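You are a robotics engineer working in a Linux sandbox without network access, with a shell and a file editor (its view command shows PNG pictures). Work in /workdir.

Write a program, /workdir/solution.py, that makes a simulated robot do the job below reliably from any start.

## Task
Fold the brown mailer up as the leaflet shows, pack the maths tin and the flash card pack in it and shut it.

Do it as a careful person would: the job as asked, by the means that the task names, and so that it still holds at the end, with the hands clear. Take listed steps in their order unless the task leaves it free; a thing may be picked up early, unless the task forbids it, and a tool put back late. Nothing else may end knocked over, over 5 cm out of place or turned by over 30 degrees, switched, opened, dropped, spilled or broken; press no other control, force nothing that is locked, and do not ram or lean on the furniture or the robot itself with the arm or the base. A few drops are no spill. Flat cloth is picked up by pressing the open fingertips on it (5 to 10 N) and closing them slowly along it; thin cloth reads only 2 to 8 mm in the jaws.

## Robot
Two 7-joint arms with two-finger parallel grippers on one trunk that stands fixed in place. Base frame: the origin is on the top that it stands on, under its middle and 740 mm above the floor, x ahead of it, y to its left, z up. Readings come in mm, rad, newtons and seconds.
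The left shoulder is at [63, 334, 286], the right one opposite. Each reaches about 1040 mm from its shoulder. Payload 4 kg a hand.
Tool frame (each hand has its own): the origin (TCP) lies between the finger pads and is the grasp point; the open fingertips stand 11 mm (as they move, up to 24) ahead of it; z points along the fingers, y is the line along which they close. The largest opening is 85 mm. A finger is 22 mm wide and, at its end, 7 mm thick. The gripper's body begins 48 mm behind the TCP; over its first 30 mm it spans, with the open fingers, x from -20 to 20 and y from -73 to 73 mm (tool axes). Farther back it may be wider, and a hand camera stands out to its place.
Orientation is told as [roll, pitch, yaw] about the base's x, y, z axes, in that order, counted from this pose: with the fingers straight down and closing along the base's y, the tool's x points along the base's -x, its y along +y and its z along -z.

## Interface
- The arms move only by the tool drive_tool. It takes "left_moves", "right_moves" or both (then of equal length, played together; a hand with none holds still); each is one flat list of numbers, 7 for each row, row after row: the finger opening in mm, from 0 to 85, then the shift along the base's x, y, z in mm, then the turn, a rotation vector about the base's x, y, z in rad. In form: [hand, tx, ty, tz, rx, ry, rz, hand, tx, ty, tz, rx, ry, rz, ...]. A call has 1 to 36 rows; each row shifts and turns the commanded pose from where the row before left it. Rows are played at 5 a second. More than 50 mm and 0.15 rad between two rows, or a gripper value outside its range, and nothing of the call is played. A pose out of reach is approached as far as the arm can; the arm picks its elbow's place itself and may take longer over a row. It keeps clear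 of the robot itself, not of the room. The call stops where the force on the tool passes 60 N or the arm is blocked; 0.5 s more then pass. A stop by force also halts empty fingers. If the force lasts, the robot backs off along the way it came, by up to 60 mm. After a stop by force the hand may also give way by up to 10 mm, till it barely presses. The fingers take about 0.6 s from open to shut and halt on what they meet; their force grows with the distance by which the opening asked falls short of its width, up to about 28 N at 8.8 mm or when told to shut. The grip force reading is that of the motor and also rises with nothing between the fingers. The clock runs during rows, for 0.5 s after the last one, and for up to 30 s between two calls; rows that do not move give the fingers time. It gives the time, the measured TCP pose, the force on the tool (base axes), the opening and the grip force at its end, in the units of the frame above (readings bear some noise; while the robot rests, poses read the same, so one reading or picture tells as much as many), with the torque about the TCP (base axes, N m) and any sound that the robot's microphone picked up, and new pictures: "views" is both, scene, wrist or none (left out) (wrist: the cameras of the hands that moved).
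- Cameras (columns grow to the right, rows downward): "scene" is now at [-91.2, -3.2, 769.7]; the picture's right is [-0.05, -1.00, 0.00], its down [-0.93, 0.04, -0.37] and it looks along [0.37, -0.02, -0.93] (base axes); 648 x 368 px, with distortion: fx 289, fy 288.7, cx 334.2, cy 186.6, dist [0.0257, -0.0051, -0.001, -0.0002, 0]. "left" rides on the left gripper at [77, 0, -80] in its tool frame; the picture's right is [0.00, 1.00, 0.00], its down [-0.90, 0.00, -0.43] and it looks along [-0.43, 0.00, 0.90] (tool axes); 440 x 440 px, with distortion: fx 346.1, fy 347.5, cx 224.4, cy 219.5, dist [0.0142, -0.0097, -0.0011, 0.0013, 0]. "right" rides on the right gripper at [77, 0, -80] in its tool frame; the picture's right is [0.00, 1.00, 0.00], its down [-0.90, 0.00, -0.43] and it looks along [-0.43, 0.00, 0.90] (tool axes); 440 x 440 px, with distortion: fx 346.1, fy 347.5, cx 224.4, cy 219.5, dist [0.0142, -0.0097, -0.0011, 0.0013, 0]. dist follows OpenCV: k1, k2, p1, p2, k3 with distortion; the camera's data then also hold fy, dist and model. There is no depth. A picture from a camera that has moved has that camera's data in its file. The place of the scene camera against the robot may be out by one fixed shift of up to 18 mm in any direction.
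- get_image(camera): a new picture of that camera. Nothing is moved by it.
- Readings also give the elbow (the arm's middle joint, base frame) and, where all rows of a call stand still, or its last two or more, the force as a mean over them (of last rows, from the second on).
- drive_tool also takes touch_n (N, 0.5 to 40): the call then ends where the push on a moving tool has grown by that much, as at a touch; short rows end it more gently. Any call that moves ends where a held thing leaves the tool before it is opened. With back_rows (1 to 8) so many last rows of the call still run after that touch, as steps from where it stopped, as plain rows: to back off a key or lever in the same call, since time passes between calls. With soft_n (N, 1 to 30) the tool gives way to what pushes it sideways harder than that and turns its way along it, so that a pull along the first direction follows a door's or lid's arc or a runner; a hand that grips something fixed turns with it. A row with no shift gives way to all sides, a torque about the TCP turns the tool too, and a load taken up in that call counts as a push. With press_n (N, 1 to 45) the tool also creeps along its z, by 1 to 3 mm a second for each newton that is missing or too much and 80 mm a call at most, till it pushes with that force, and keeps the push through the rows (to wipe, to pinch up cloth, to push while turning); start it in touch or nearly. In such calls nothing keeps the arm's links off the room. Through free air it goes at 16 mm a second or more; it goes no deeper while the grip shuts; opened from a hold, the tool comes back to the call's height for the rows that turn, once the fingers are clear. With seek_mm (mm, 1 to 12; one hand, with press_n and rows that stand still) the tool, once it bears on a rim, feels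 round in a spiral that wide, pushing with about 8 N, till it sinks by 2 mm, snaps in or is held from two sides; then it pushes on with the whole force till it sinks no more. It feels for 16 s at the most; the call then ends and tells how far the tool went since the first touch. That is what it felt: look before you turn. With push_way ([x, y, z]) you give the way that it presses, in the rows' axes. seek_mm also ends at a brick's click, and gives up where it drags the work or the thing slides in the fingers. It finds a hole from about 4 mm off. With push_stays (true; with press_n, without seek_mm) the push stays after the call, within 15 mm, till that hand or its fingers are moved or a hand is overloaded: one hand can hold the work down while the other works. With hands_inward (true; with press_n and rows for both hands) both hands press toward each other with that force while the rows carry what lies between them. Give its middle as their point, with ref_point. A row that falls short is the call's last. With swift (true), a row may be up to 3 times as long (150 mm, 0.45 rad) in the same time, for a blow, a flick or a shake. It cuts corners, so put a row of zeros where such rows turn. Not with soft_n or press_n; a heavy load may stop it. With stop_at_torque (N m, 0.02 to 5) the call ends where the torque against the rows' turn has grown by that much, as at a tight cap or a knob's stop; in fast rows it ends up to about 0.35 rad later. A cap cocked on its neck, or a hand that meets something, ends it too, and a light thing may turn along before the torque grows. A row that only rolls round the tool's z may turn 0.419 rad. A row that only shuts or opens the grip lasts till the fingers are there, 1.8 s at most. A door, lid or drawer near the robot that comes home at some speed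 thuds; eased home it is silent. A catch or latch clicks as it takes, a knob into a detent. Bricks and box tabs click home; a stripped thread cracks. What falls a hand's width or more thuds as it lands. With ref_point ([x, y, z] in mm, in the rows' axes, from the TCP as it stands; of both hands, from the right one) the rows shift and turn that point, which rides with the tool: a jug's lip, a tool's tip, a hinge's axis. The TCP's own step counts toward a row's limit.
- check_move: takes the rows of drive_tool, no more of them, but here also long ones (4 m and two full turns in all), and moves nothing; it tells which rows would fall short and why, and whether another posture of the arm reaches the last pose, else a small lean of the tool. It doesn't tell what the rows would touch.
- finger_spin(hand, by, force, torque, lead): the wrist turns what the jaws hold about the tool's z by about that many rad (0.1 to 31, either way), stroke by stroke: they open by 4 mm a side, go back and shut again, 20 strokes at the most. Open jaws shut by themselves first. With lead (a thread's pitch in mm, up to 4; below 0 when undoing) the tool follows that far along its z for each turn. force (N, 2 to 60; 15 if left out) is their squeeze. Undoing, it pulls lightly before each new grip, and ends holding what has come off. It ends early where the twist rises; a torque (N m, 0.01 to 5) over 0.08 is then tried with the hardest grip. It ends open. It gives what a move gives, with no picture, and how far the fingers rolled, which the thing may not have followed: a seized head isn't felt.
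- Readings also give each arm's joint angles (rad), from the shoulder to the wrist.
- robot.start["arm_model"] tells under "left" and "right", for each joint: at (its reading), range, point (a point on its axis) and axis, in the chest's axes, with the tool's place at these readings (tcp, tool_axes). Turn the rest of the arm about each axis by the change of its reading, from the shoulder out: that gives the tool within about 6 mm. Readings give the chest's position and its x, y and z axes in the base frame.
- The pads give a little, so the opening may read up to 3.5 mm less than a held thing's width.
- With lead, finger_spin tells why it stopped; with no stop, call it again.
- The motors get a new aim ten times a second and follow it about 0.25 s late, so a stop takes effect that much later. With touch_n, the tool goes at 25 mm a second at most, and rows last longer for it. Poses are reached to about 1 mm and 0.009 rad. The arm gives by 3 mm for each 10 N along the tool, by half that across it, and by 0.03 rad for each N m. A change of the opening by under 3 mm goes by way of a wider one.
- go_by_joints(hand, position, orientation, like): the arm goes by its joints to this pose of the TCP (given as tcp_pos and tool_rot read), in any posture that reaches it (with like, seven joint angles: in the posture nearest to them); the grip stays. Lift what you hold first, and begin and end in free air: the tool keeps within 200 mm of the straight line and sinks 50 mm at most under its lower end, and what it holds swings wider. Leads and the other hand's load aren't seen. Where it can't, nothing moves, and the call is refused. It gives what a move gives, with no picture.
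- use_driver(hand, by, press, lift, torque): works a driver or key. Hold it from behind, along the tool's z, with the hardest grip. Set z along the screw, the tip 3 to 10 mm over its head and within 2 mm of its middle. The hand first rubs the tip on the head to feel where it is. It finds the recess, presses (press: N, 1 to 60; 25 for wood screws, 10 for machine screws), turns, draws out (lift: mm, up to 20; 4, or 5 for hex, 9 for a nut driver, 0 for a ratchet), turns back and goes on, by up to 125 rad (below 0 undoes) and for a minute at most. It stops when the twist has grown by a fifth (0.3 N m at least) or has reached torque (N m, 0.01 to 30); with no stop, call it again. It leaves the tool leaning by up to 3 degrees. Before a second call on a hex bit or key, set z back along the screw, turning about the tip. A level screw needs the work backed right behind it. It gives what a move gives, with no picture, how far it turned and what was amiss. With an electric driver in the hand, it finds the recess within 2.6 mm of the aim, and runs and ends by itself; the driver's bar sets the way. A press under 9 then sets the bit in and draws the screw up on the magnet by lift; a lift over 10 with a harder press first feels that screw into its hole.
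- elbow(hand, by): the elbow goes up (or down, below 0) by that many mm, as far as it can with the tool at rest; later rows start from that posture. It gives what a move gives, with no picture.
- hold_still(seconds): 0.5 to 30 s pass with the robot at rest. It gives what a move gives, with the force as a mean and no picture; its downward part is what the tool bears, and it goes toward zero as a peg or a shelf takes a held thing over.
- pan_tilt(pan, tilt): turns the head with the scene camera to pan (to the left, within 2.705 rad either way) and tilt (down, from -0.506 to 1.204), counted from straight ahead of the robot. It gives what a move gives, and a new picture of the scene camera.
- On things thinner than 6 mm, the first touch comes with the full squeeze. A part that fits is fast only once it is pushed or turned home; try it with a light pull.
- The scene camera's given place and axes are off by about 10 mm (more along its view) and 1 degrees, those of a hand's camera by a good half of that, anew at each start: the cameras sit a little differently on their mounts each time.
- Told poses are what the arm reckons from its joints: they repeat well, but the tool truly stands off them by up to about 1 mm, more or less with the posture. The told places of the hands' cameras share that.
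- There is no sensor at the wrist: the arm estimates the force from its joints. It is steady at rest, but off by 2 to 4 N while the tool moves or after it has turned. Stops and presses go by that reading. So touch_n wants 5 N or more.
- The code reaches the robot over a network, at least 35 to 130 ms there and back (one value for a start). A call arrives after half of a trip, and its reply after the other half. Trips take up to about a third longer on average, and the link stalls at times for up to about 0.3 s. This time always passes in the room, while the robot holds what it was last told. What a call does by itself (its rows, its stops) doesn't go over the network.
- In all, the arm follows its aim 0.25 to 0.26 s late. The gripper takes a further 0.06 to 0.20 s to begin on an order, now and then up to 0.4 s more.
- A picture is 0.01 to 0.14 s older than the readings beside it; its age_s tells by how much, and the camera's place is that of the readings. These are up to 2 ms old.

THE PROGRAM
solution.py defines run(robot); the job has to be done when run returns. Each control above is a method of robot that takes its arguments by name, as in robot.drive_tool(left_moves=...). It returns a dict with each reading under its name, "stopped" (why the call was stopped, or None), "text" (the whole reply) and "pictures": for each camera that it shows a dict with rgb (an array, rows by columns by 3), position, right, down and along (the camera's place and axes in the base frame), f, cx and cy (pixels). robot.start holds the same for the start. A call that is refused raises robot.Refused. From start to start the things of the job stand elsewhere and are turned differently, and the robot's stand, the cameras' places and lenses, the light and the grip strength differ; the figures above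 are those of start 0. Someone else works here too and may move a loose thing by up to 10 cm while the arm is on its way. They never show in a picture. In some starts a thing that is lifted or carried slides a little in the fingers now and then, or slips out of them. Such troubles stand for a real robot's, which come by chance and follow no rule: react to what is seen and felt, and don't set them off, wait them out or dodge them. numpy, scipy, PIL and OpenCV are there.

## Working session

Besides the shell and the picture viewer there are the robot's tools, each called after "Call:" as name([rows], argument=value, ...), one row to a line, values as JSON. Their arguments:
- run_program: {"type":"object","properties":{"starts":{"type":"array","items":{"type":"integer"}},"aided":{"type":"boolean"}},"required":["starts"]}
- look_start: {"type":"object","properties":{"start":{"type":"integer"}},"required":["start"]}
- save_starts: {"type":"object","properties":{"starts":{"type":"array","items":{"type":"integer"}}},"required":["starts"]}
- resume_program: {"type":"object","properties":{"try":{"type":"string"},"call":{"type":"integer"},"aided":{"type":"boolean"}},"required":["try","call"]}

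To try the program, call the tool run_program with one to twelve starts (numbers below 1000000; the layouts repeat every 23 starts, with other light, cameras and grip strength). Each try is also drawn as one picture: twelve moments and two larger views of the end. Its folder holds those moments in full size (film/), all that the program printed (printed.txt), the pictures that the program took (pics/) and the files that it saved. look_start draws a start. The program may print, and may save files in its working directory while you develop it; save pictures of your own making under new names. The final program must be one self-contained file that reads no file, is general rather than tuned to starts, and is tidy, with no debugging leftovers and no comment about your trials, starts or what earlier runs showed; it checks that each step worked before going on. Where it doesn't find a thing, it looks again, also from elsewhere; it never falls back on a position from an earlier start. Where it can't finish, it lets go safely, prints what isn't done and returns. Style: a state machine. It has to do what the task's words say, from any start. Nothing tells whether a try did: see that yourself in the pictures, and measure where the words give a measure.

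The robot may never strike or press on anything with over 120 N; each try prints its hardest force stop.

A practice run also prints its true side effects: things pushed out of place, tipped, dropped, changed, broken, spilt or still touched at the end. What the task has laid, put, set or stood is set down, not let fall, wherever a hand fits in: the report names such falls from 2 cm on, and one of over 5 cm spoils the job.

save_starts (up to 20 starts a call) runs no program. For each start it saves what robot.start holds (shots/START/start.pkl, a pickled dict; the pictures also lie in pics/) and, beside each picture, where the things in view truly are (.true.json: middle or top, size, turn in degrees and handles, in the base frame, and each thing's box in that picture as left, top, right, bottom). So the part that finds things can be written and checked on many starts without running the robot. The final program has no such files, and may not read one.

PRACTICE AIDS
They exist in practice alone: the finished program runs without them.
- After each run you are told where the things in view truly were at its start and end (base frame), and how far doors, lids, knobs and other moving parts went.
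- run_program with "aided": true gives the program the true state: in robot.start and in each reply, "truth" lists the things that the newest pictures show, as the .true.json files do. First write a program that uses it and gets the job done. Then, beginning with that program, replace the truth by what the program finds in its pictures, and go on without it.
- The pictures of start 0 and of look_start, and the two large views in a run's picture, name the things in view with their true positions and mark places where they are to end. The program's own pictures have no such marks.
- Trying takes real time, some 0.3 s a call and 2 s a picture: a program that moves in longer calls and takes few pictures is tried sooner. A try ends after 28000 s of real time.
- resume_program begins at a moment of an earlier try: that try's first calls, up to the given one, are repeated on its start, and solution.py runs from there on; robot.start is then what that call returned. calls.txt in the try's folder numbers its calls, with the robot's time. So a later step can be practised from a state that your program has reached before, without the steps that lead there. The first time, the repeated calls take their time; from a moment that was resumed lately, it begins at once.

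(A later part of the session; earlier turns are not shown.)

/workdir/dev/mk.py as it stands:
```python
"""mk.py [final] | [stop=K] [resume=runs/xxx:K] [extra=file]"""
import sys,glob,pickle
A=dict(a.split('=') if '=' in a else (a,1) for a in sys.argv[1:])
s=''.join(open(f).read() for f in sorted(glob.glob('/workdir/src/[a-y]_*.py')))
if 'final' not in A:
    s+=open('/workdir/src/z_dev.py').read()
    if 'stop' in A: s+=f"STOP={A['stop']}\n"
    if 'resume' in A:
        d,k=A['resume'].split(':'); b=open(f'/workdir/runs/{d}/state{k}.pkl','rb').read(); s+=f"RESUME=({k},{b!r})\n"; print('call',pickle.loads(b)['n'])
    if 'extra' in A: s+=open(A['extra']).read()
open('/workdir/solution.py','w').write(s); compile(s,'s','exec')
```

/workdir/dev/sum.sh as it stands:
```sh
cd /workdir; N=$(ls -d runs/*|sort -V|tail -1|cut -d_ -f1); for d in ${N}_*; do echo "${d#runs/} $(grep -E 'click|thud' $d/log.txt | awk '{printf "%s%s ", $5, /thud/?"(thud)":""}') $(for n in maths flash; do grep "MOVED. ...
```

```bash
cd /workdir; sh dev/sum.sh | cut -c1-200; grep MOVED runs/098_*/log.txt | grep -v "MOVED shift" | cut -c6-; echo; grep -B8 -A6 "let_go" runs/098_start247/log.txt | head -24 | cut -c1-150; echo; grep -B3 "left the tool" runs/098_start236/log.txt | tail -4 | cut -c1-150; cd dev; python3 mk.py final; cp ../solution.py final_v4.py; diff final_v3.py final_v4.py; grep -c "harness\|pickle\|truth" ../solution.py
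```

```text
098_start230 squeeze:1245 squeeze:1245   235,4,12,-125,0  238,0,29,-126,0 
098_start232 squeeze:1245 squeeze:1245   228,6,12,54,0  232,-1,29,-126,0 
098_start233 squeeze:1245 squeeze:1245   238,7,12,55,0  239,-1,29,-124,0 
098_start234 squeeze:1245 squeeze:1245   230,4,12,55,0  235,2,29,55,0 
098_start236 squeeze:1245 squeeze:1245   230,9,12,-127,0  230,2,29,52,0 
098_start238 squeeze:1245 squeeze:1245   223,12,12,-126,0  223,7,29,54,0 
098_start242 squeeze:1245 squeeze:1235   229,3,12,54,0  236,-3,29,53,0 
098_start244 squeeze:1245 squeeze:1245   236,3,12,-126,0  238,-3,29,-127,0 
098_start247 squeeze:1245 squeeze:1245   224,6,12,-127,0  231,-3,29,-127,0 
098_start249 squeeze:1245 squeeze:1245   228,7,12,52,0  236,-3,29,-128,0 
098_start250 squeeze:1245 squeeze:1245   226,2,12,-125,0  235,-4,29,55,0 
098_start251 squeeze:1245 squeeze:1245   230,8,12,-127,0  230,-3,29,53,0 
098_start230/log.txt:303 MOVED fold_wing:1393 maths 230,7,12,-105,0 > 227,8,12,-105,0
098_start230/log.txt:303 MOVED fold_wing:1393 flash 230,4,29,-105,0 > 227,5,29,-105,0
098_start230/log.txt:304 MOVED slide:934 maths 227,8,12,-105,0 > 238,-3,12,-55,0
098_start230/log.txt:304 MOVED slide:934 flash 227,5,29,-105,0 > 240,-5,29,-55,0
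098_start230/log.txt:308 MOVED fold_wing:1402 flash 240,-5,29,-55,0 > 238,-6,29,-55,0
098_start230/log.txt:309 MOVED fold_wing:1403 maths 238,-3,12,-55,0 > 236,-5,12,-55,0
098_start230/log.txt:321 MOVED fold_wing:1393 maths 236,-5,12,-55,0 > 234,-6,12,-55,0
098_start230/log.txt:321 MOVED fold_wing:1393 flash 238,-6,29,-55,0 > 236,-8,29,-55,0
098_start230/log.txt:322 MOVED slide:934 maths 234,-6,12,-55,0 > 238,4,12,-124,0
098_start230/log.txt:322 MOVED slide:934 flash 236,-8,29,-55,0 > 237,1,29,-124,0
098_start230/log.txt:327 MOVED fold_wing:1403 flash 237,1,29,-124,0 > 236,3,29,-124,0
098_start230/log.txt:328 MOVED fold_tuck:1420 maths 238,4,12,-124,0 > 235,4,12,-125,0
098_start230/log.txt:328 MOVED fold_tuck:1420 flash 236,3,29,-124,0 > 234,2,29,-125,0
098_start230/log.txt:335 MOVED shut:1456 flash 234,2,29,-125,0 > 232,2,29,-125,0
098_start230/log.txt:338 MOVED shut:1459 flash 232,2,29,-125,0 > 231,4,29,-125,0
098_start230/log.txt:340 MOVED shut:1461 flash 231,4,29,-125,0 > 233,3,29,-125,0
098_start230/log.txt:345 MOVED shut:1466 flash 233,3,29,-125,0 > 238,0,29,-126,0
098_start232/log.txt:282 MOVED fold_wing:1393 maths 232,12,12,75,0 > 230,12,12,75,0
098_start232/log.txt:283 MOVED slide:934 maths 230,12,12,75,0 > 234,-3,12,125,0
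098_start232/log.txt:283 MOVED slide:934 flash 231,8,29,-104,0 > 237,-6,29,-55,0
098_start232/log.txt:287 MOVED fold_wing:1402 maths 234,-3,12,125,0 > 237,1,12,125,0
098_start232/log.txt:287 MOVED fold_wing:1402 flash 237,-6,29,-55,0 > 239,-3,29,-55,0
098_start232/log.txt:288 MOVED fold_wing:1403 maths 237,1,12,125,0 > 232,-6,12,124,0
098_start232/log.txt:288 MOVED fold_wing:1403 flash 239,-3,29,-55,0 > 235,-9,29,-56,0
098_start232/log.txt:289 MOVED fold_wing:1408 maths 232,-6,12,124,0 > 233,-3,12,124,0
098_start232/log.txt:289 MOVED fold_wing:1408 flash 235,-9,29,-56,0 > 236,-7,29,-55,0
098_start232/log.txt:300 MOVED fold_wing:1393 maths 233,-3,12,124,0 > 230,-6,12,124,0
098_start232/log.txt:300 MOVED fold_wing:1393 flash 236,-7,29,-55,0 > 233,-10,29,-56,0
098_start232/log.txt:301 MOVED slide:934 maths 230,-6,12,124,0 > 236,6,12,55,0
098_start232/log.txt:301 MOVED slide:934 flash 233,-10,29,-56,0 > 234,2,29,-125,0
098_start232/log.txt:305 MOVED fold_wing:1402 maths 236,6,12,55,0 > 237,3,12,55,0
098_start232/log.txt:305 MOVED fold_wing:1402 flash 234,2,29,-125,0 > 235,0,29,-125,0
098_start232/log.txt:306 MOVED fold_wing:1403 maths 237,3,12,55,0 > 235,6,12,55,0
098_start232/log.txt:306 MOVED fold_wing:1403 flash 235,0,29,-125,0 > 233,3,29,-125,0
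098_start232/log.txt:307 MOVED fold_tuck:1420 maths 235,6,12,55,0 > 233,6,12,54,0
098_start232/log.txt:307 MOVED fold_tuck:1420 flash 233,3,29,-125,0 > 230,3,29,-126,0
098_start232/log.txt:315 MOVED shut:1456 maths 233,6,12,54,0 > 228,6,12,54,0
098_start232/log.txt:315 MOVED shut:1456 flash 230,3,29,-126,0 > 226,3,29,-126,0
098_start232/log.txt:320 MOVED shut:1463 flash 226,3,29,-126,0 > 228,2,29,-126,0
098_start232/log.txt:325 MOVED shut:1466 flash 228,2,29,-126,0 > 232,-1,29,-126,0
098_start233/log.txt:302 MOVED fold_wing:1393 maths 231,12,12,76,0 > 229,12,12,76,0
098_start233/log.txt:302 MOVED fold_wing:1393 flash 231,6,29,-104,0 > 229,7,29,-105,0
098_start233/log.txt:303 MOVED slide:934 maths 229,12,12,76,0 > 237,-2,12,125,0
098_start233/log.txt:303 MOVED slide:934 flash 229,7,29,-105,0 > 241,-5,29,-56,0
098_start233/log.txt:307 MOVED fold_wing:1402 maths 237,-2,12,125,0 > 236,0,12,125,0
098_start233/log.txt:307 MOVED fold_wing:1402 flash 241,-5,29,-56,0 > 241,-3,29,-55,0
098_start233/log.txt:308 MOVED fold_wing:1403 maths 236,0,12,125,0 > 233,-6,12,124,0
098_start233/log.txt:308 MOVED fold_wing:1403 flash 241,-3,29,-55,0 > 237,-9,29,-56,0
098_start233/log.txt:309 MOVED fold_wing:1408 maths 233,-6,12,124,0 > 233,-4,12,124,0
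098_start233/log.txt:309 MOVED fold_wing:1408 flash 237,-9,29,-56,0 > 237,-7,29,-56,0
098_start233/log.txt:321 MOVED slide:934 maths 233,-4,12,124,0 > 240,6,12,55,0
098_start233/log.txt:321 MOVED slide:934 flash 237,-7,29,-56,0 > 238,1,29,-125,0
098_start233/log.txt:325 MOVED fold_wing:1402 maths 240,6,12,55,0 > 243,2,12,55,0
098_start233/log.txt:325 MOVED fold_wing:1402 flash 238,1,29,-125,0 > 241,-3,29,-126,0
098_start233/log.txt:326 MOVED fold_wing:1403 maths 243,2,12,55,0 > 241,7,12,56,1
098_start233/log.txt:326 MOVED fold_wing:1403 flash 241,-3,29,-126,0 > 239,1,30,-124,1
098_start233/log.txt:327 MOVED fold_tuck:1420 maths 241,7,12,56,1 > 238,7,12,55,0
098_start233/log.txt:327 MOVED fold_tuck:1420 flash 239,1,30,-124,1 > 236,1,29,-125,0
098_start233/log.txt:342 MOVED shut:1463 flash 236,1,29,-125,0 > 234,3,29,-125,0
098_start233/log.txt:343 MOVED shut:1466 flash 234,3,29,-125,0 > 239,-1,29,-124,0
098_start234/log.txt:301 MOVED fold_wing:1393 maths 232,7,12,75,0 > 230,8,12,76,0
098_start234/log.txt:302 MOVED slide:934 maths 230,8,12,76,0 > 238,-4,12,125,0
098_start234/log.txt:302 MOVED slide:934 flash 232,9,29,75,0 > 237,-2,29,125,0
098_start234/log.txt:307 MOVED fold_wing:1403 maths 238,-4,12,125,0 > 237,-6,12,126,0
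098_start234/log.txt:307 MOVED fold_wing:1403 flash 237,-2,29,125,0 > 236,-4,29,126,0
098_start234/log.txt:308 MOVED fold_wing:1408 maths 237,-6,12,126,0 > 238,-4,12,126,0
098_start234/log.txt:308 MOVED fold_wing:1408 flash 236,-4,29,126,0 > 237,-2,29,126,0
098_start234/log.txt:320 MOVED slide:934 maths 238,-4,12,126,0 > 237,2,12,56,0
098_start234/log.txt:320 MOVED slide:934 flash 237,-2,29,126,0 > 238,3,29,56,0
098_start234/log.txt:325 MOVED fold_wing:1403 maths 237,2,12,56,0 > 234,5,12,57,0
098_start234/log.txt:325 MOVED fold_wing:1403 flash 238,3,29,56,0 > 236,6,29,57,0
098_start234/log.txt:326 MOVED fold_tuck:1420 maths 234,5,12,57,0 > 232,4,12,56,0
098_start234/log.txt:326 MOVED fold_tuck:1420 flash 236,6,29,57,0 > 234,5,29,55,0
098_start234/log.txt:329 MOVED fold_tuck:1423 maths 232,4,12,56,0 > 230,4,12,55,0
098_start234/log.txt:329 MOVED fold_tuck:1423 flash 234,5,29,55,0 > 232,5,29,55,0
098_start234/log.txt:342 MOVED shut:1466 flash 232,5,29,55,0 > 235,2,29,55,0
098_start236/log.txt:319 MOVED fold_wing:1393 maths 232,13,12,-105,0 > 223,15,12,-105,1
098_start236/log.txt:319 MOVED fold_wing:1393 flash 231,11,29,75,0 > 222,13,30,75,1
098_start236/log.txt:320 MOVED slide:934 maths 223,15,12,-105,1 > 235,-5,13,-55,1
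098_start236/log.txt:320 MOVED slide:934 flash 222,13,30,75,1 > 236,-7,30,125,1
098_start236/log.txt:324 MOVED fold_wing:1402 maths 235,-5,13,-55,1 > 240,2,12,-56,0
098_start236/log.txt:324 MOVED fold_wing:1402 flash 236,-7,30,125,1 > 241,0,29,124,0
098_start236/log.txt:325 MOVED fold_wing:1403 maths 240,2,12,-56,0 > 232,-7,12,-58,0
098_start236/log.txt:325 MOVED fold_wing:1403 flash 241,0,29,124,0 > 233,-9,29,123,0
098_start236/log.txt:337 MOVED fold_wing:1393 maths 232,-7,12,-58,0 > 229,-8,12,-57,0
098_start236/log.txt:337 MOVED fold_wing:1393 flash 233,-9,29,123,0 > 230,-10,29,123,0
098_start236/log.txt:338 MOVED slide:934 maths 229,-8,12,-57,0 > 234,6,12,-127,0
098_start236/log.txt:338 MOVED slide:934 flash 230,-10,29,123,0 > 233,5,29,53,0
098_start236/log.txt:343 MOVED fold_wing:1403 maths 234,6,12,-127,0 > 230,11,12,-126,0
098_start236/log.txt:343 MOVED fold_wing:1403 flash 233,5,29,53,0 > 229,9,29,54,0
098_start236/log.txt:344 MOVED fold_tuck:1420 maths 230,11,12,-126,0 > 230,9,12,-127,0
098_start236/log.txt:351 MOVED shut:1456 flash 229,9,29,54,0 > 225,7,29,53,0
098_start236/log.txt:361 MOVED shut:1466 flash 225,7,29,53,0 > 230,2,29,52,0
098_start238/log.txt:286 MOVED fold_wing:1393 maths 235,9,12,-105,0 > 228,10,12,-106,0
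098_start238/log.txt:286 MOVED fold_wing:1393 flash 234,7,29,75,0 > 226,8,29,74,0
098_start238/log.txt:287 MOVED slide:934 maths 228,10,12,-106,0 > 233,-5,12,-55,0
098_start238/log.txt:287 MOVED slide:934 flash 226,8,29,74,0 > 234,-8,29,125,0
098_start238/log.txt:291 MOVED fold_wing:1402 maths 233,-5,12,-55,0 > 236,-3,12,-55,0
098_start238/log.txt:291 MOVED fold_wing:1402 flash 234,-8,29,125,0 > 236,-5,29,125,0
098_start238/log.txt:292 MOVED fold_wing:1403 maths 236,-3,12,-55,0 > 227,-11,12,-56,0
098_start238/log.txt:292 MOVED fold_wing:1403 flash 236,-5,29,125,0 > 227,-14,29,124,0
098_start238/log.txt:293 MOVED fold_wing:1408 maths 227,-11,12,-56,0 > 231,-8,12,-56,0
098_start238/log.txt:293 MOVED fold_wing:1408 flash 227,-14,29,124,0 > 231,-11,29,124,0
098_start238/log.txt:304 MOVED fold_wing:1393 maths 231,-8,12,-56,0 > 226,-12,12,-56,0
098_start238/log.txt:304 MOVED fold_wing:1393 flash 231,-11,29,124,0 > 226,-15,29,124,0
098_start238/log.txt:305 MOVED slide:934 maths 226,-12,12,-56,0 > 233,8,12,-125,0
098_start238/log.txt:305 MOVED slide:934 flash 226,-15,29,124,0 > 230,7,29,55,0
098_start238/log.txt:310 MOVED fold_wing:1403 maths 233,8,12,-125,0 > 225,14,12,-125,0
098_start238/log.txt:310 MOVED fold_wing:1403 flash 230,7,29,55,0 > 222,14,29,56,0
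098_start238/log.txt:311 MOVED fold_tuck:1420 maths 225,14,12,-125,0 > 223,12,12,-126,0
098_start238/log.txt:311 MOVED fold_tuck:1420 flash 222,14,29,56,0 > 220,12,29,54,0
098_start238/log.txt:318 MOVED shut:1456 flash 220,12,29,54,0 > 216,11,29,54,0
098_start238/log.txt:322 MOVED shut:1461 flash 216,11,29,54,0 > 218,11,29,54,0
098_start238/log.txt:327 MOVED shut:1466 flash 218,11,29,54,0 > 223,7,29,54,0
098_start242/log.txt:285 MOVED fold_wing:1393 maths 234,8,12,75,0 > 231,9,12,75,0
098_start242/log.txt:285 MOVED fold_wing:1393 flash 233,8,29,75,0 > 230,8,30,75,0
098_start242/log.txt:286 MOVED slide:934 maths 231,9,12,75,0 > 237,-3,12,125,0
098_start242/log.txt:286 MOVED slide:934 flash 230,8,30,75,0 > 237,-4,29,124,0
098_start242/log.txt:290 MOVED fold_wing:1402 flash 237,-4,29,124,0 > 238,-2,29,125,0
098_start242/log.txt:291 MOVED fold_wing:1403 maths 237,-3,12,125,0 > 235,-7,12,124,0
098_start242/log.txt:291 MOVED fold_wing:1403 flash 238,-2,29,125,0 > 235,-7,29,124,0
098_start242/log.txt:292 MOVED fold_wing:1408 maths 235,-7,12,124,0 > 237,-4,12,124,0
098_start242/log.txt:292 MOVED fold_wing:1408 flash 235,-7,29,124,0 > 237,-5,29,124,0
098_start242/log.txt:304 MOVED slide:934 maths 237,-4,12,124,0 > 238,3,12,55,0
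098_start242/log.txt:304 MOVED slide:934 flash 237,-5,29,124,0 > 237,2,29,54,0
098_start242/log.txt:308 MOVED fold_wing:1402 maths 238,3,12,55,0 > 239,1,12,55,0
098_start242/log.txt:308 MOVED fold_wing:1402 flash 237,2,29,54,0 > 238,0,29,54,0
098_start242/log.txt:309 MOVED fold_wing:1403 maths 239,1,12,55,0 > 237,4,12,55,0
098_start242/log.txt:309 MOVED fold_wing:1403 flash 238,0,29,54,0 > 236,4,29,55,0
098_start242/log.txt:310 MOVED fold_tuck:1420 maths 237,4,12,55,0 > 235,4,12,54,0
098_start242/log.txt:313 MOVED fold_tuck:1423 flash 236,4,29,55,0 > 234,4,29,53,0
098_start242/log.txt:318 MOVED shut:1456 maths 235,4,12,54,0 > 229,3,12,54,0
098_start242/log.txt:318 MOVED shut:1456 flash 234,4,29,53,0 > 228,3,29,54,0
098_start242/log.txt:322 MOVED shut:1461 flash 228,3,29,54,0 > 230,1,29,53,0
098_start242/log.txt:327 MOVED shut:1466 flash 230,1,29,53,0 > 236,-3,29,53,0
098_start244/log.txt:283 MOVED fold_wing:1393 maths 233,9,12,-105,0 > 231,10,12,-105,0
098_start244/log.txt:283 MOVED fold_wing:1393 flash 232,6,29,-105,0 > 229,7,30,-105,0
098_start244/log.txt:284 MOVED slide:934 maths 231,10,12,-105,0 > 237,-3,12,-55,0
098_start244/log.txt:284 MOVED slide:934 flash 229,7,30,-105,0 > 239,-6,30,-56,0
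098_start244/log.txt:288 MOVED fold_wing:1402 maths 237,-3,12,-55,0 > 236,-5,12,-56,0
098_start244/log.txt:288 MOVED fold_wing:1402 flash 239,-6,30,-56,0 > 238,-8,30,-56,0
098_start244/log.txt:302 MOVED slide:934 maths 236,-5,12,-56,0 > 239,1,12,-125,0
098_start244/log.txt:302 MOVED slide:934 flash 238,-8,30,-56,0 > 236,-1,29,-125,0
098_start244/log.txt:306 MOVED fold_wing:1402 maths 239,1,12,-125,0 > 240,-1,12,-125,0
098_start244/log.txt:306 MOVED fold_wing:1402 flash 236,-1,29,-125,0 > 237,-3,29,-125,0
098_start244/log.txt:307 MOVED fold_wing:1403 maths 240,-1,12,-125,0 > 238,2,12,-125,0
098_start244/log.txt:307 MOVED fold_wing:1403 flash 237,-3,29,-125,0 > 236,0,29,-125,0
098_start244/log.txt:310 MOVED fold_tuck:1422 maths 238,2,12,-125,0 > 236,3,12,-126,0
098_start244/log.txt:310 MOVED fold_tuck:1422 flash 236,0,29,-125,0 > 234,1,29,-126,0
098_start244/log.txt:324 MOVED shut:1466 flash 234,1,29,-126,0 > 238,-3,29,-127,0
098_start247/log.txt:245 MOVED slid:873 maths 146,-525,9,-179,0 > 133,-526,9,-179,0
098_start247/log.txt:246 MOVED let_go:913 maths 133,-526,9,-179,0 > 113,-528,9,-179,0
098_start247/log.txt:353 MOVED fold_wing:1393 maths 231,9,12,-105,0 > 227,9,12,-105,0
098_start247/log.txt:353 MOVED fold_wing:1393 flash 231,6,29,-105,0 > 227,7,29,-105,0
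098_start247/log.txt:354 MOVED slide:934 maths 227,9,12,-105,0 > 236,-5,12,-55,0
098_start247/log.txt:354 MOVED slide:934 flash 227,7,29,-105,0 > 237,-7,29,-55,0
098_start247/log.txt:359 MOVED fold_wing:1403 maths 236,-5,12,-55,0 > 232,-10,12,-56,0
098_start247/log.txt:359 MOVED fold_wing:1403 flash 237,-7,29,-55,0 > 234,-12,29,-56,0
098_start247/log.txt:360 MOVED fold_wing:1408 maths 232,-10,12,-56,0 > 234,-7,12,-56,0
098_start247/log.txt:360 MOVED fold_wing:1408 flash 234,-12,29,-56,0 > 236,-9,29,-56,0
098_start247/log.txt:371 MOVED fold_wing:1393 maths 234,-7,12,-56,0 > 230,-10,12,-56,0
098_start247/log.txt:371 MOVED fold_wing:1393 flash 236,-9,29,-56,0 > 232,-11,29,-55,0
098_start247/log.txt:372 MOVED slide:934 maths 230,-10,12,-56,0 > 234,4,12,-125,0
098_start247/log.txt:372 MOVED slide:934 flash 232,-11,29,-55,0 > 233,2,29,-125,0
098_start247/log.txt:377 MOVED fold_wing:1403 maths 234,4,12,-125,0 > 231,7,12,-126,0
098_start247/log.txt:377 MOVED fold_wing:1403 flash 233,2,29,-125,0 > 230,5,29,-125,0
098_start247/log.txt:378 MOVED fold_tuck:1420 flash 230,5,29,-125,0 > 229,3,29,-126,0
098_start247/log.txt:379 MOVED fold_tuck:1421 maths 231,7,12,-126,0 > 230,5,12,-127,0
098_start247/log.txt:385 MOVED shut:1456 maths 230,5,12,-127,0 > 224,6,12,-127,0
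098_start247/log.txt:385 MOVED shut:1456 flash 229,3,29,-126,0 > 223,3,29,-127,0
098_start247/log.txt:389 MOVED shut:1461 flash 223,3,29,-127,0 > 226,1,29,-127,0
098_start247/log.txt:394 MOVED shut:1466 flash 226,1,29,-127,0 > 231,-3,29,-127,0
098_start249/log.txt:285 MOVED fold_wing:1393 maths 230,11,13,76,0 > 226,12,12,77,0
098_start249/log.txt:285 MOVED fold_wing:1393 flash 230,8,29,-103,0 > 226,9,29,-103,0
098_start249/log.txt:286 MOVED slide:934 maths 226,12,12,77,0 > 236,-2,12,125,0
098_start249/log.txt:286 MOVED slide:934 flash 226,9,29,-103,0 > 238,-3,29,-55,0
098_start249/log.txt:291 MOVED fold_wing:1403 maths 236,-2,12,125,0 > 232,-5,12,124,0
098_start249/log.txt:291 MOVED fold_wing:1403 flash 238,-3,29,-55,0 > 234,-7,29,-55,0
098_start249/log.txt:292 MOVED fold_wing:1408 maths 232,-5,12,124,0 > 234,-3,12,124,0
098_start249/log.txt:292 MOVED fold_wing:1408 flash 234,-7,29,-55,0 > 236,-5,29,-55,0
098_start249/log.txt:303 MOVED fold_wing:1393 maths 234,-3,12,124,0 > 230,-6,12,124,0
098_start249/log.txt:303 MOVED fold_wing:1393 flash 236,-5,29,-55,0 > 233,-7,29,-55,0
098_start249/log.txt:304 MOVED slide:934 maths 230,-6,12,124,0 > 241,3,13,55,0
098_start249/log.txt:304 MOVED slide:934 flash 233,-7,29,-55,0 > 240,0,30,-125,0
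098_start249/log.txt:308 MOVED fold_wing:1402 maths 241,3,13,55,0 > 237,3,12,54,1
098_start249/log.txt:308 MOVED fold_wing:1402 flash 240,0,30,-125,0 > 236,1,30,-125,1
098_start249/log.txt:309 MOVED fold_wing:1403 maths 237,3,12,54,1 > 236,5,12,54,0
098_start249/log.txt:312 MOVED fold_tuck:1422 maths 236,5,12,54,0 > 234,6,12,54,0
098_start249/log.txt:312 MOVED fold_tuck:1422 flash 236,1,30,-125,1 > 233,3,29,-126,0
098_start249/log.txt:313 MOVED fold_tuck:1423 maths 234,6,12,54,0 > 234,4,12,53,0
098_start249/log.txt:313 MOVED fold_tuck:1423 flash 233,3,29,-126,0 > 233,1,30,-127,0
098_start249/log.txt:318 MOVED shut:1456 maths 234,4,12,53,0 > 228,7,12,52,0
098_start249/log.txt:318 MOVED shut:1456 flash 233,1,30,-127,0 > 227,4,29,-128,0
098_start249/log.txt:322 MOVED shut:1461 flash 227,4,29,-128,0 > 230,2,29,-127,0
098_start249/log.txt:327 MOVED shut:1466 flash 230,2,29,-127,0 > 232,1,29,-128,0
098_start249/log.txt:328 MOVED shut:1466 flash 232,1,29,-128,0 > 236,-3,29,-128,0
098_start250/log.txt:319 MOVED fold_wing:1393 maths 229,8,12,-105,0 > 226,8,12,-105,0
098_start250/log.txt:319 MOVED fold_wing:1393 flash 231,7,29,75,0 > 226,7,30,75,0
098_start250/log.txt:320 MOVED slide:934 maths 226,8,12,-105,0 > 239,-5,12,-55,0
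098_start250/log.txt:320 MOVED slide:934 flash 226,7,30,75,0 > 240,-5,30,125,0
098_start250/log.txt:324 MOVED fold_wing:1402 maths 239,-5,12,-55,0 > 236,-5,12,-55,0
098_start250/log.txt:324 MOVED fold_wing:1402 flash 240,-5,30,125,0 > 237,-5,30,125,0
098_start250/log.txt:325 MOVED fold_wing:1403 maths 236,-5,12,-55,0 > 234,-8,12,-56,0
098_start250/log.txt:325 MOVED fold_wing:1403 flash 237,-5,30,125,0 > 235,-9,29,125,0
098_start250/log.txt:326 MOVED fold_wing:1408 flash 235,-9,29,125,0 > 236,-7,30,125,0
098_start250/log.txt:337 MOVED fold_wing:1393 maths 234,-8,12,-56,0 > 232,-9,12,-56,0
098_start250/log.txt:337 MOVED fold_wing:1393 flash 236,-7,30,125,0 > 233,-9,29,125,0
098_start250/log.txt:338 MOVED slide:934 maths 232,-9,12,-56,0 > 237,3,12,-125,0
098_start250/log.txt:338 MOVED slide:934 flash 233,-9,29,125,0 > 237,2,29,56,0
098_start250/log.txt:342 MOVED fold_wing:1402 maths 237,3,12,-125,0 > 240,0,12,-125,0
098_start250/log.txt:342 MOVED fold_wing:1402 flash 237,2,29,56,0 > 240,-1,29,55,0
098_start250/log.txt:343 MOVED fold_wing:1403 maths 240,0,12,-125,0 > 236,4,12,-124,0
098_start250/log.txt:343 MOVED fold_wing:1403 flash 240,-1,29,55,0 > 236,4,29,56,0
098_start250/log.txt:344 MOVED fold_tuck:1420 maths 236,4,12,-124,0 > 234,3,12,-125,0
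098_start250/log.txt:344 MOVED fold_tuck:1420 flash 236,4,29,56,0 > 234,2,29,55,0
098_start250/log.txt:351 MOVED shut:1456 maths 234,3,12,-125,0 > 226,2,12,-125,0
098_start250/log.txt:351 MOVED shut:1456 flash 234,2,29,55,0 > 226,1,29,55,0
098_start250/log.txt:355 MOVED shut:1461 flash 226,1,29,55,0 > 229,-1,29,55,0
098_start250/log.txt:360 MOVED shut:1466 flash 229,-1,29,55,0 > 235,-4,29,55,0
098_start251/log.txt:33 MOVED slid:873 maths 281,-361,43,180,0 > 281,-361,43,-180,0
098_start251/log.txt:300 MOVED fold_wing:1393 maths 233,13,12,-105,0 > 229,13,12,-104,0
098_start251/log.txt:300 MOVED fold_wing:1393 flash 232,9,29,75,0 > 229,9,29,75,0
098_start251/log.txt:301 MOVED slide:934 maths 229,13,12,-104,0 > 235,-3,12,-55,0
098_start251/log.txt:301 MOVED slide:934 flash 229,9,29,75,0 > 238,-6,29,125,0
098_start251/log.txt:305 MOVED fold_wing:1402 maths 235,-3,12,-55,0 > 236,0,12,-55,0
098_start251/log.txt:305 MOVED fold_wing:1402 flash 238,-6,29,125,0 > 238,-4,30,125,0
098_start251/log.txt:306 MOVED fold_wing:1403 maths 236,0,12,-55,0 > 230,-7,12,-55,0
098_start251/log.txt:306 MOVED fold_wing:1403 flash 238,-4,30,125,0 > 232,-11,29,125,0
098_start251/log.txt:307 MOVED fold_wing:1408 maths 230,-7,12,-55,0 > 232,-5,12,-55,0
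098_start251/log.txt:307 MOVED fold_wing:1408 flash 232,-11,29,125,0 > 234,-9,29,125,0
098_start251/log.txt:318 MOVED fold_wing:1393 maths 232,-5,12,-55,0 > 228,-7,12,-55,0
098_start251/log.txt:318 MOVED fold_wing:1393 flash 234,-9,29,125,0 > 230,-10,29,125,0
098_start251/log.txt:319 MOVED slide:934 maths 228,-7,12,-55,0 > 235,7,12,-125,0
098_start251/log.txt:319 MOVED slide:934 flash 230,-10,29,125,0 > 233,3,29,55,0
098_start251/log.txt:324 MOVED fold_wing:1403 maths 235,7,12,-125,0 > 234,9,12,-124,1
098_start251/log.txt:324 MOVED fold_wing:1403 flash 233,3,29,55,0 > 232,6,30,55,1
098_start251/log.txt:325 MOVED fold_tuck:1420 maths 234,9,12,-124,1 > 232,8,12,-126,0
098_start251/log.txt:325 MOVED fold_tuck:1420 flash 232,6,30,55,1 > 230,5,29,54,0
098_start251/log.txt:328 MOVED fold_tuck:1423 maths 232,8,12,-126,0 > 230,8,12,-127,0
098_start251/log.txt:328 MOVED fold_tuck:1423 flash 230,5,29,54,0 > 228,5,29,53,0
098_start251/log.txt:332 MOVED shut:1456 flash 228,5,29,53,0 > 223,3,29,53,0
098_start251/log.txt:336 MOVED shut:1461 flash 223,3,29,53,0 > 224,1,29,53,0
098_start251/log.txt:341 MOVED shut:1466 flash 224,1,29,53,0 > 227,-1,29,53,0
098_start251/log.txt:342 MOVED shut:1466 flash 227,-1,29,53,0 > 230,-3,29,53,0

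239 . 462.2 go hover:1351 r p 219,-522,235 F 4,2,-5 w 85.0 q -53,2,-9,120,6,64,41 
240 . hover:1354 every row is in reach
241 . 463.5 dr hover:1355 r p 219,-521,136 F 2,1,-2 w 73.8 q -56,14,-15,131,13,43,32 
243 SPOT maths True 0.81 202,-522,0,-179,0 err -2,-2,0,0 tilt 0
244 MOVED shift:1311 maths 203,-520,9,-179,0 > 146,-525,9,-179,0
244 . 465.3 dr shift:1311 r p 205,-521,56 F 1,2,-2 w 73.8 q -52,26,-8,138,23,23,23 
245 MOVED slid:873 maths 146,-525,9,-179,0 > 133,-526,9,-179,0
245 SLID maths 66 -0.33 true 69,4,0 tilt 0
246 MOVED let_go:913 maths 133,-526,9,-179,0 > 113,-528,9,-179,0
246 . 466.6 dr let_go:913 l p 330,650,280 F 5,-2,-1 w 85.0 q -55,17,-6,92,1,72,-1 
247 . 468.1 dr let_go:913 l p 330,649,370 F 5,-2,0 w 85.0 q -54,14,-5,78,1,87,-1 
248 . 468.9 dr let_go:913 l p 330,650,369 F 5,-3,0 w 85.0 q -54,15,-5,78,1,87,-1 
249 . 470.3 dr let_go:913 r p 205,-521,56 F 1,1,-1 w 85.0 q -51,26,-7,138,23,23,23 
250 . 471.8 dr let_go:913 r p 217,-522,146 F 3,2,-4 w 85.0 q -57,12,-15,130,12,45,34 
251 . 473.8 dr let_go:913 r p 218,-522,280 F 2,1,-4 w 85.0 q -58,-2,-13,114,6,73,43 
252 . 479.1 go stand_ready:897 r p 390,-220,210 F 2,0,-2 w 85.0 q -16,25,-19,103,-18,70,-48 
253 . 482.2 go stand_ready:897 l p 390,220,210 F 3,-1,0 w 85.0 q -15,25,-17,103,-19,70,-48 
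256 LOOK 3 0.98 229,10,-15 err 0,0,0 front=86/85 back=87/88 feL=85/90 beL=89 oL=90/90 tL=81/91 iL=98/88 feR=84/90 beR=89 oR=89/90 tR=79/92 iR=99/88
257 . 486.1 go find:836 l p 330,650,280 F 4,-3,0 w 85.0 q -53,17,-4,92,1,71,-1 
258 . 489.2 go find:836 r p 330,-650,280 F 4,1,-3 w 85.0 q -54,17,-6,92,1,72,-1 
259 . 491.9 go find:840 l p 330,330,329 F 4,0,-1 w 85.0 q -14,-5,-13,107,-1,78,2 

358 . 676.4 dr shut:1463 r p 270,-21,109 F 3,-3,4 w 47.5 q -3,48,-51,111,1,44,15 
359 . 677.3 dr shut:1463 r p 272,-22,98 F 4,-2,5 w 47.5 q -4,51,-50,111,1,44,16 
360 . 678.9 dr shut:1466 r p 271,-22,103 F 1,1,1 w 46.4 q 4,41,-46,114,4,40,8 
360 !! shut:1466 stopped in row 5 (right hand): the held thing left the tool; t
1003,1004c1003,1006
<         for side in HAND:
<             swept.append(self.station(("ears", side)).point([(-20, 0, 0), (20, 0, 0), (0, 295 * side, 0)]))
---
>         # Fingers come down to the table behind the lid and beyond the side flaps.
>         swept.append(self.station("back").point([(-240, -80, 0), (-288, -122, 0), (-274, -134, 0)]))
>         for step, side in itertools.product(("ears", "roll"), HAND):
>             swept.append(self.station((step, side)).point([(u, v * side, 0) for u in (-11, 11) for v in (0, 288)]))
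0
```

Call:
run_program(starts=[264,265,266,267,268,269,270,271,272,273,274,275])

```text
start 264: the program ran to its end; ended at 655 s after 351 calls; force stops 0; side effects: none; picture: runs/099_start264/film.png
truly, at the start (base frame, mm): brown mailer middle [140.0, 35.0, 2.0], turned 85.0 degrees; maths tin middle [235.0, -346.0, 9.0], turned 144.0 degrees; brown mailer inside top [136.0, 35.0, 3.0], turned 85.0 degrees; flash card pack middle [189.0, 441.0, 9.0], turned -34.0 degrees; brown mailer left front ear middle [226.0, -107.0, 2.0], turned to -0.0 degrees (shut 90.0, open 0.0); brown mailer front wall middle [238.0, 27.0, 2.0], turned to 0.0 degrees (shut 90.0, open 0.0); brown mailer left outer wall middle [129.0, -105.0, 2.0], turned to 0.0 degrees (shut 90.0, open 0.0); brown mailer left wall top middle [126.0, -139.0, 2.0], turned to 0.0 degrees (shut 90.0, open 0.0); brown mailer right front ear middle [248.0, 161.0, 2.0], turned to -0.0 degrees (shut 90.0, open 0.0); brown mailer left inner wall middle [123.0, -173.0, 2.0], turned to 0.0 degrees (shut 90.0, open 0.0); brown mailer right inner wall middle [158.0, 243.0, 2.0], turned to 0.0 degrees (shut 90.0, open 0.0); brown mailer right wall top middle [155.0, 209.0, 2.0], turned to 0.0 degrees (shut 90.0, open 0.0)
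truly, at the end (base frame, mm): brown mailer middle [225.0, 4.0, 2.0], turned 53.0 degrees; brown mailer right wall top middle [288.0, 89.0, 64.0], turned to 91.9 degrees (shut 90.0, open 0.0); brown mailer right outer wall middle [290.0, 91.0, 33.0], turned to 89.5 degrees (shut 90.0, open 0.0); brown mailer right front ear middle [320.0, 65.0, 34.0], turned to 89.5 degrees (shut 90.0, open 0.0); brown mailer right inner wall middle [286.0, 85.0, 33.0], turned to 87.4 degrees (shut 90.0, open 0.0); brown mailer right lid wing middle [279.0, 78.0, 43.0], turned to 103.1 degrees (shut 90.0, open 0.0); brown mailer front wall middle [281.0, -37.0, 33.0], turned to 85.0 degrees (shut 90.0, open 0.0); brown mailer tuck flap middle [276.0, -34.0, 39.0], turned to 88.9 degrees (shut 90.0, open 0.0); brown mailer left front ear middle [194.0, -104.0, 34.0], turned to 89.5 degrees (shut 90.0, open 0.0); brown mailer left wall top middle [162.0, -80.0, 64.0], turned to 92.1 degrees (shut 90.0, open 0.0); brown mailer lid middle [223.0, 6.0, 66.0], turned to 89.7 degrees (shut 90.0, open 0.0); brown mailer left lid wing middle [170.0, -70.0, 43.0], turned to 101.4 degrees (shut 90.0, open 0.0); brown mailer left inner wall middle [165.0, -77.0, 33.0], turned to 87.2 degrees (shut 90.0, open 0.0); brown mailer left outer wall middle [160.0, -83.0, 33.0], turned to 89.6 degrees (shut 90.0, open 0.0); brown mailer back wall middle [171.0, 44.0, 33.0], turned to 89.0 degrees (shut 90.0, open 0.0)
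truly, parts that move: brown mailer left front ear turns from 90 (shut) to 0 (open) degrees: -0 at the start, -0 to 153 on the way, 89.5 at the end; brown mailer front wall turns from 90 (shut) to 0 (open) degrees: 0 at the start, 0 to 89.9 on the way, 85 at the end; brown mailer left outer wall turns from 90 (shut) to 0 (open) degrees: 0 at the start, -0.3 to 90.4 on the way, 89.6 at the end; brown mailer left wall top turns from 90 (shut) to 0 (open) degrees: 0 at the start, 0 to 98.6 on the way, 92.1 at the end; brown mailer right front ear turns from 90 (shut) to 0 (open) degrees: -0 at the start, -0 to 148.9 on the way, 89.5 at the end; brown mailer left inner wall turns from 90 (shut) to 0 (open) degrees: 0 at the start, 0 to 109.8 on the way, 87.2 at the end; brown mailer right inner wall turns from 90 (shut) to 0 (open) degrees: 0 at the start, 0 to 109.7 on the way, 87.4 at the end; brown mailer right wall top turns from 90 (shut) to 0 (open) degrees: 0 at the start, 0 to 95.8 on the way, 91.9 at the end
The mailer is folded, packed and shut.

start 265: the program ran to its end; ended at 632 s after 330 calls; force stops 0; side effects: none; picture: runs/099_start265/film.png
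truly, at the start (base frame, mm): brown mailer middle [277.0, 90.0, 2.0], turned 107.0 degrees; maths tin middle [68.0, -205.0, 9.0], turned 10.0 degrees; brown mailer inside top [274.0, 89.0, 3.0], turned 107.0 degrees; flash card pack middle [339.0, 395.0, 9.0], turned 94.0 degrees; brown mailer left front ear middle [410.0, -10.0, 2.0], turned to -0.0 degrees (shut 90.0, open 0.0); brown mailer left wall top middle [329.0, -77.0, 2.0], turned to 0.0 degrees (shut 90.0, open 0.0); brown mailer left outer wall middle [319.0, -44.0, 2.0], turned to 0.0 degrees (shut 90.0, open 0.0); brown mailer left inner wall middle [340.0, -110.0, 2.0], turned to 0.0 degrees (shut 90.0, open 0.0); brown mailer front wall middle [371.0, 119.0, 2.0], turned to 0.0 degrees (shut 90.0, open 0.0); brown mailer left back ear middle [225.0, -68.0, 2.0], turned to 0.0 degrees (shut 90.0, open 0.0); brown mailer back wall middle [184.0, 61.0, 2.0], turned to -0.0 degrees (shut 90.0, open 0.0); brown mailer right front ear middle [330.0, 247.0, 2.0], turned to -0.0 degrees (shut 90.0, open 0.0); brown mailer left lid wing middle [126.0, -83.0, 2.0], turned to 0.0 degrees (shut 90.0, open 0.0); brown mailer right outer wall middle [236.0, 224.0, 2.0], turned to 0.0 degrees (shut 90.0, open 0.0); brown mailer right inner wall middle [215.0, 290.0, 2.0], turned to 0.0 degrees (shut 90.0, open 0.0); brown mailer right wall top middle [226.0, 257.0, 2.0], turned to 0.0 degrees (shut 90.0, open 0.0)
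truly, at the end (base frame, mm): brown mailer middle [233.0, 3.0, 2.0], turned 54.0 degrees; brown mailer right wall top middle [296.0, 88.0, 65.0], turned to 88.1 degrees (shut 90.0, open 0.0); brown mailer right outer wall middle [298.0, 91.0, 33.0], turned to 89.5 degrees (shut 90.0, open 0.0); brown mailer right inner wall middle [293.0, 85.0, 34.0], turned to 91.3 degrees (shut 90.0, open 0.0); brown mailer right lid wing middle [287.0, 77.0, 43.0], turned to 103.1 degrees (shut 90.0, open 0.0); brown mailer right front ear middle [327.0, 64.0, 34.0], turned to 89.5 degrees (shut 90.0, open 0.0); brown mailer front wall middle [289.0, -38.0, 33.0], turned to 84.7 degrees (shut 90.0, open 0.0); brown mailer tuck flap middle [284.0, -34.0, 39.0], turned to 88.6 degrees (shut 90.0, open 0.0); brown mailer left front ear middle [203.0, -105.0, 34.0], turned to 89.5 degrees (shut 90.0, open 0.0); brown mailer left wall top middle [171.0, -82.0, 65.0], turned to 90.5 degrees (shut 90.0, open 0.0); brown mailer lid middle [231.0, 5.0, 66.0], turned to 90.0 degrees (shut 90.0, open 0.0); brown mailer left lid wing middle [178.0, -71.0, 43.0], turned to 101.1 degrees (shut 90.0, open 0.0); brown mailer left outer wall middle [169.0, -84.0, 33.0], turned to 89.5 degrees (shut 90.0, open 0.0); brown mailer back wall middle [179.0, 43.0, 33.0], turned to 88.8 degrees (shut 90.0, open 0.0)
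truly, parts that move: brown mailer left front ear turns from 90 (shut) to 0 (open) degrees: -0 at the start, -0 to 150.8 on the way, 89.5 at the end; brown mailer left wall top turns from 90 (shut) to 0 (open) degrees: 0 at the start, 0 to 99 on the way, 90.5 at the end; brown mailer left outer wall turns from 90 (shut) to 0 (open) degrees: 0 at the start, 0 to 90.4 on the way, 89.5 at the end; brown mailer left inner wall turns from 90 (shut) to 0 (open) degrees: 0 at the start, 0 to 107.1 on the way, 88.9 at the end; brown mailer front wall turns from 90 (shut) to 0 (open) degrees: 0 at the start, 0 to 90.3 on the way, 84.7 at the end; brown mailer left back ear turns from 90 (shut) to 0 (open) degrees: 0 at the start, -0.4 to 142.6 on the way, 89.6 at the end; brown mailer back wall turns from 90 (shut) to 0 (open) degrees: -0 at the start, -0 to 134.4 on the way, 88.8 at the end; brown mailer right front ear turns from 90 (shut) to 0 (open) degrees: -0 at the start, -0 to 152.6 on the way, 89.5 at the end
The mailer is folded, packed and shut.

start 266: the program ran to its end; ended at 630 s after 331 calls; force stops 0; side effects: none; picture: runs/099_start266/film.png
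truly, at the start (base frame, mm): brown mailer middle [202.0, 140.0, 2.0], turned 68.0 degrees; maths tin middle [118.0, -191.0, 9.0], turned -135.0 degrees; brown mailer inside top [198.0, 142.0, 3.0], turned 68.0 degrees; flash card pack middle [313.0, 550.0, 9.0], turned -28.0 degrees; brown mailer front wall middle [293.0, 104.0, 2.0], turned to 0.0 degrees (shut 90.0, open 0.0); brown mailer left front ear middle [242.0, -21.0, 2.0], turned to -0.0 degrees (shut 90.0, open 0.0); brown mailer right front ear middle [342.0, 230.0, 2.0], turned to -0.0 degrees (shut 90.0, open 0.0); brown mailer left outer wall middle [150.0, 10.0, 2.0], turned to 0.0 degrees (shut 90.0, open 0.0); brown mailer left wall top middle [138.0, -22.0, 2.0], turned to 0.0 degrees (shut 90.0, open 0.0); brown mailer right inner wall middle [279.0, 335.0, 2.0], turned to 0.0 degrees (shut 90.0, open 0.0); brown mailer right outer wall middle [254.0, 271.0, 2.0], turned to 0.0 degrees (shut 90.0, open 0.0); brown mailer left inner wall middle [125.0, -54.0, 2.0], turned to 0.0 degrees (shut 90.0, open 0.0); brown mailer right wall top middle [266.0, 303.0, 2.0], turned to 0.0 degrees (shut 90.0, open 0.0); brown mailer back wall middle [111.0, 176.0, 2.0], turned to -0.0 degrees (shut 90.0, open 0.0)
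truly, at the end (base frame, mm): brown mailer middle [233.0, 0.0, 2.0], turned 53.0 degrees; brown mailer right wall top middle [296.0, 85.0, 65.0], turned to 88.1 degrees (shut 90.0, open 0.0); brown mailer right outer wall middle [298.0, 87.0, 33.0], turned to 89.5 degrees (shut 90.0, open 0.0); brown mailer right inner wall middle [294.0, 82.0, 34.0], turned to 91.2 degrees (shut 90.0, open 0.0); brown mailer right lid wing middle [287.0, 74.0, 43.0], turned to 103.2 degrees (shut 90.0, open 0.0); brown mailer right front ear middle [328.0, 61.0, 34.0], turned to 89.5 degrees (shut 90.0, open 0.0); brown mailer front wall middle [289.0, -41.0, 33.0], turned to 84.7 degrees (shut 90.0, open 0.0); brown mailer tuck flap middle [284.0, -37.0, 39.0], turned to 88.5 degrees (shut 90.0, open 0.0); brown mailer left front ear middle [202.0, -108.0, 34.0], turned to 89.5 degrees (shut 90.0, open 0.0); brown mailer left wall top middle [170.0, -84.0, 65.0], turned to 90.4 degrees (shut 90.0, open 0.0); brown mailer lid middle [231.0, 2.0, 66.0], turned to 90.1 degrees (shut 90.0, open 0.0); brown mailer left lid wing middle [177.0, -73.0, 43.0], turned to 101.2 degrees (shut 90.0, open 0.0); brown mailer left inner wall middle [173.0, -81.0, 33.0], turned to 89.0 degrees (shut 90.0, open 0.0); brown mailer left outer wall middle [168.0, -87.0, 33.0], turned to 89.5 degrees (shut 90.0, open 0.0); brown mailer back wall middle [179.0, 40.0, 33.0], turned to 88.8 degrees (shut 90.0, open 0.0)
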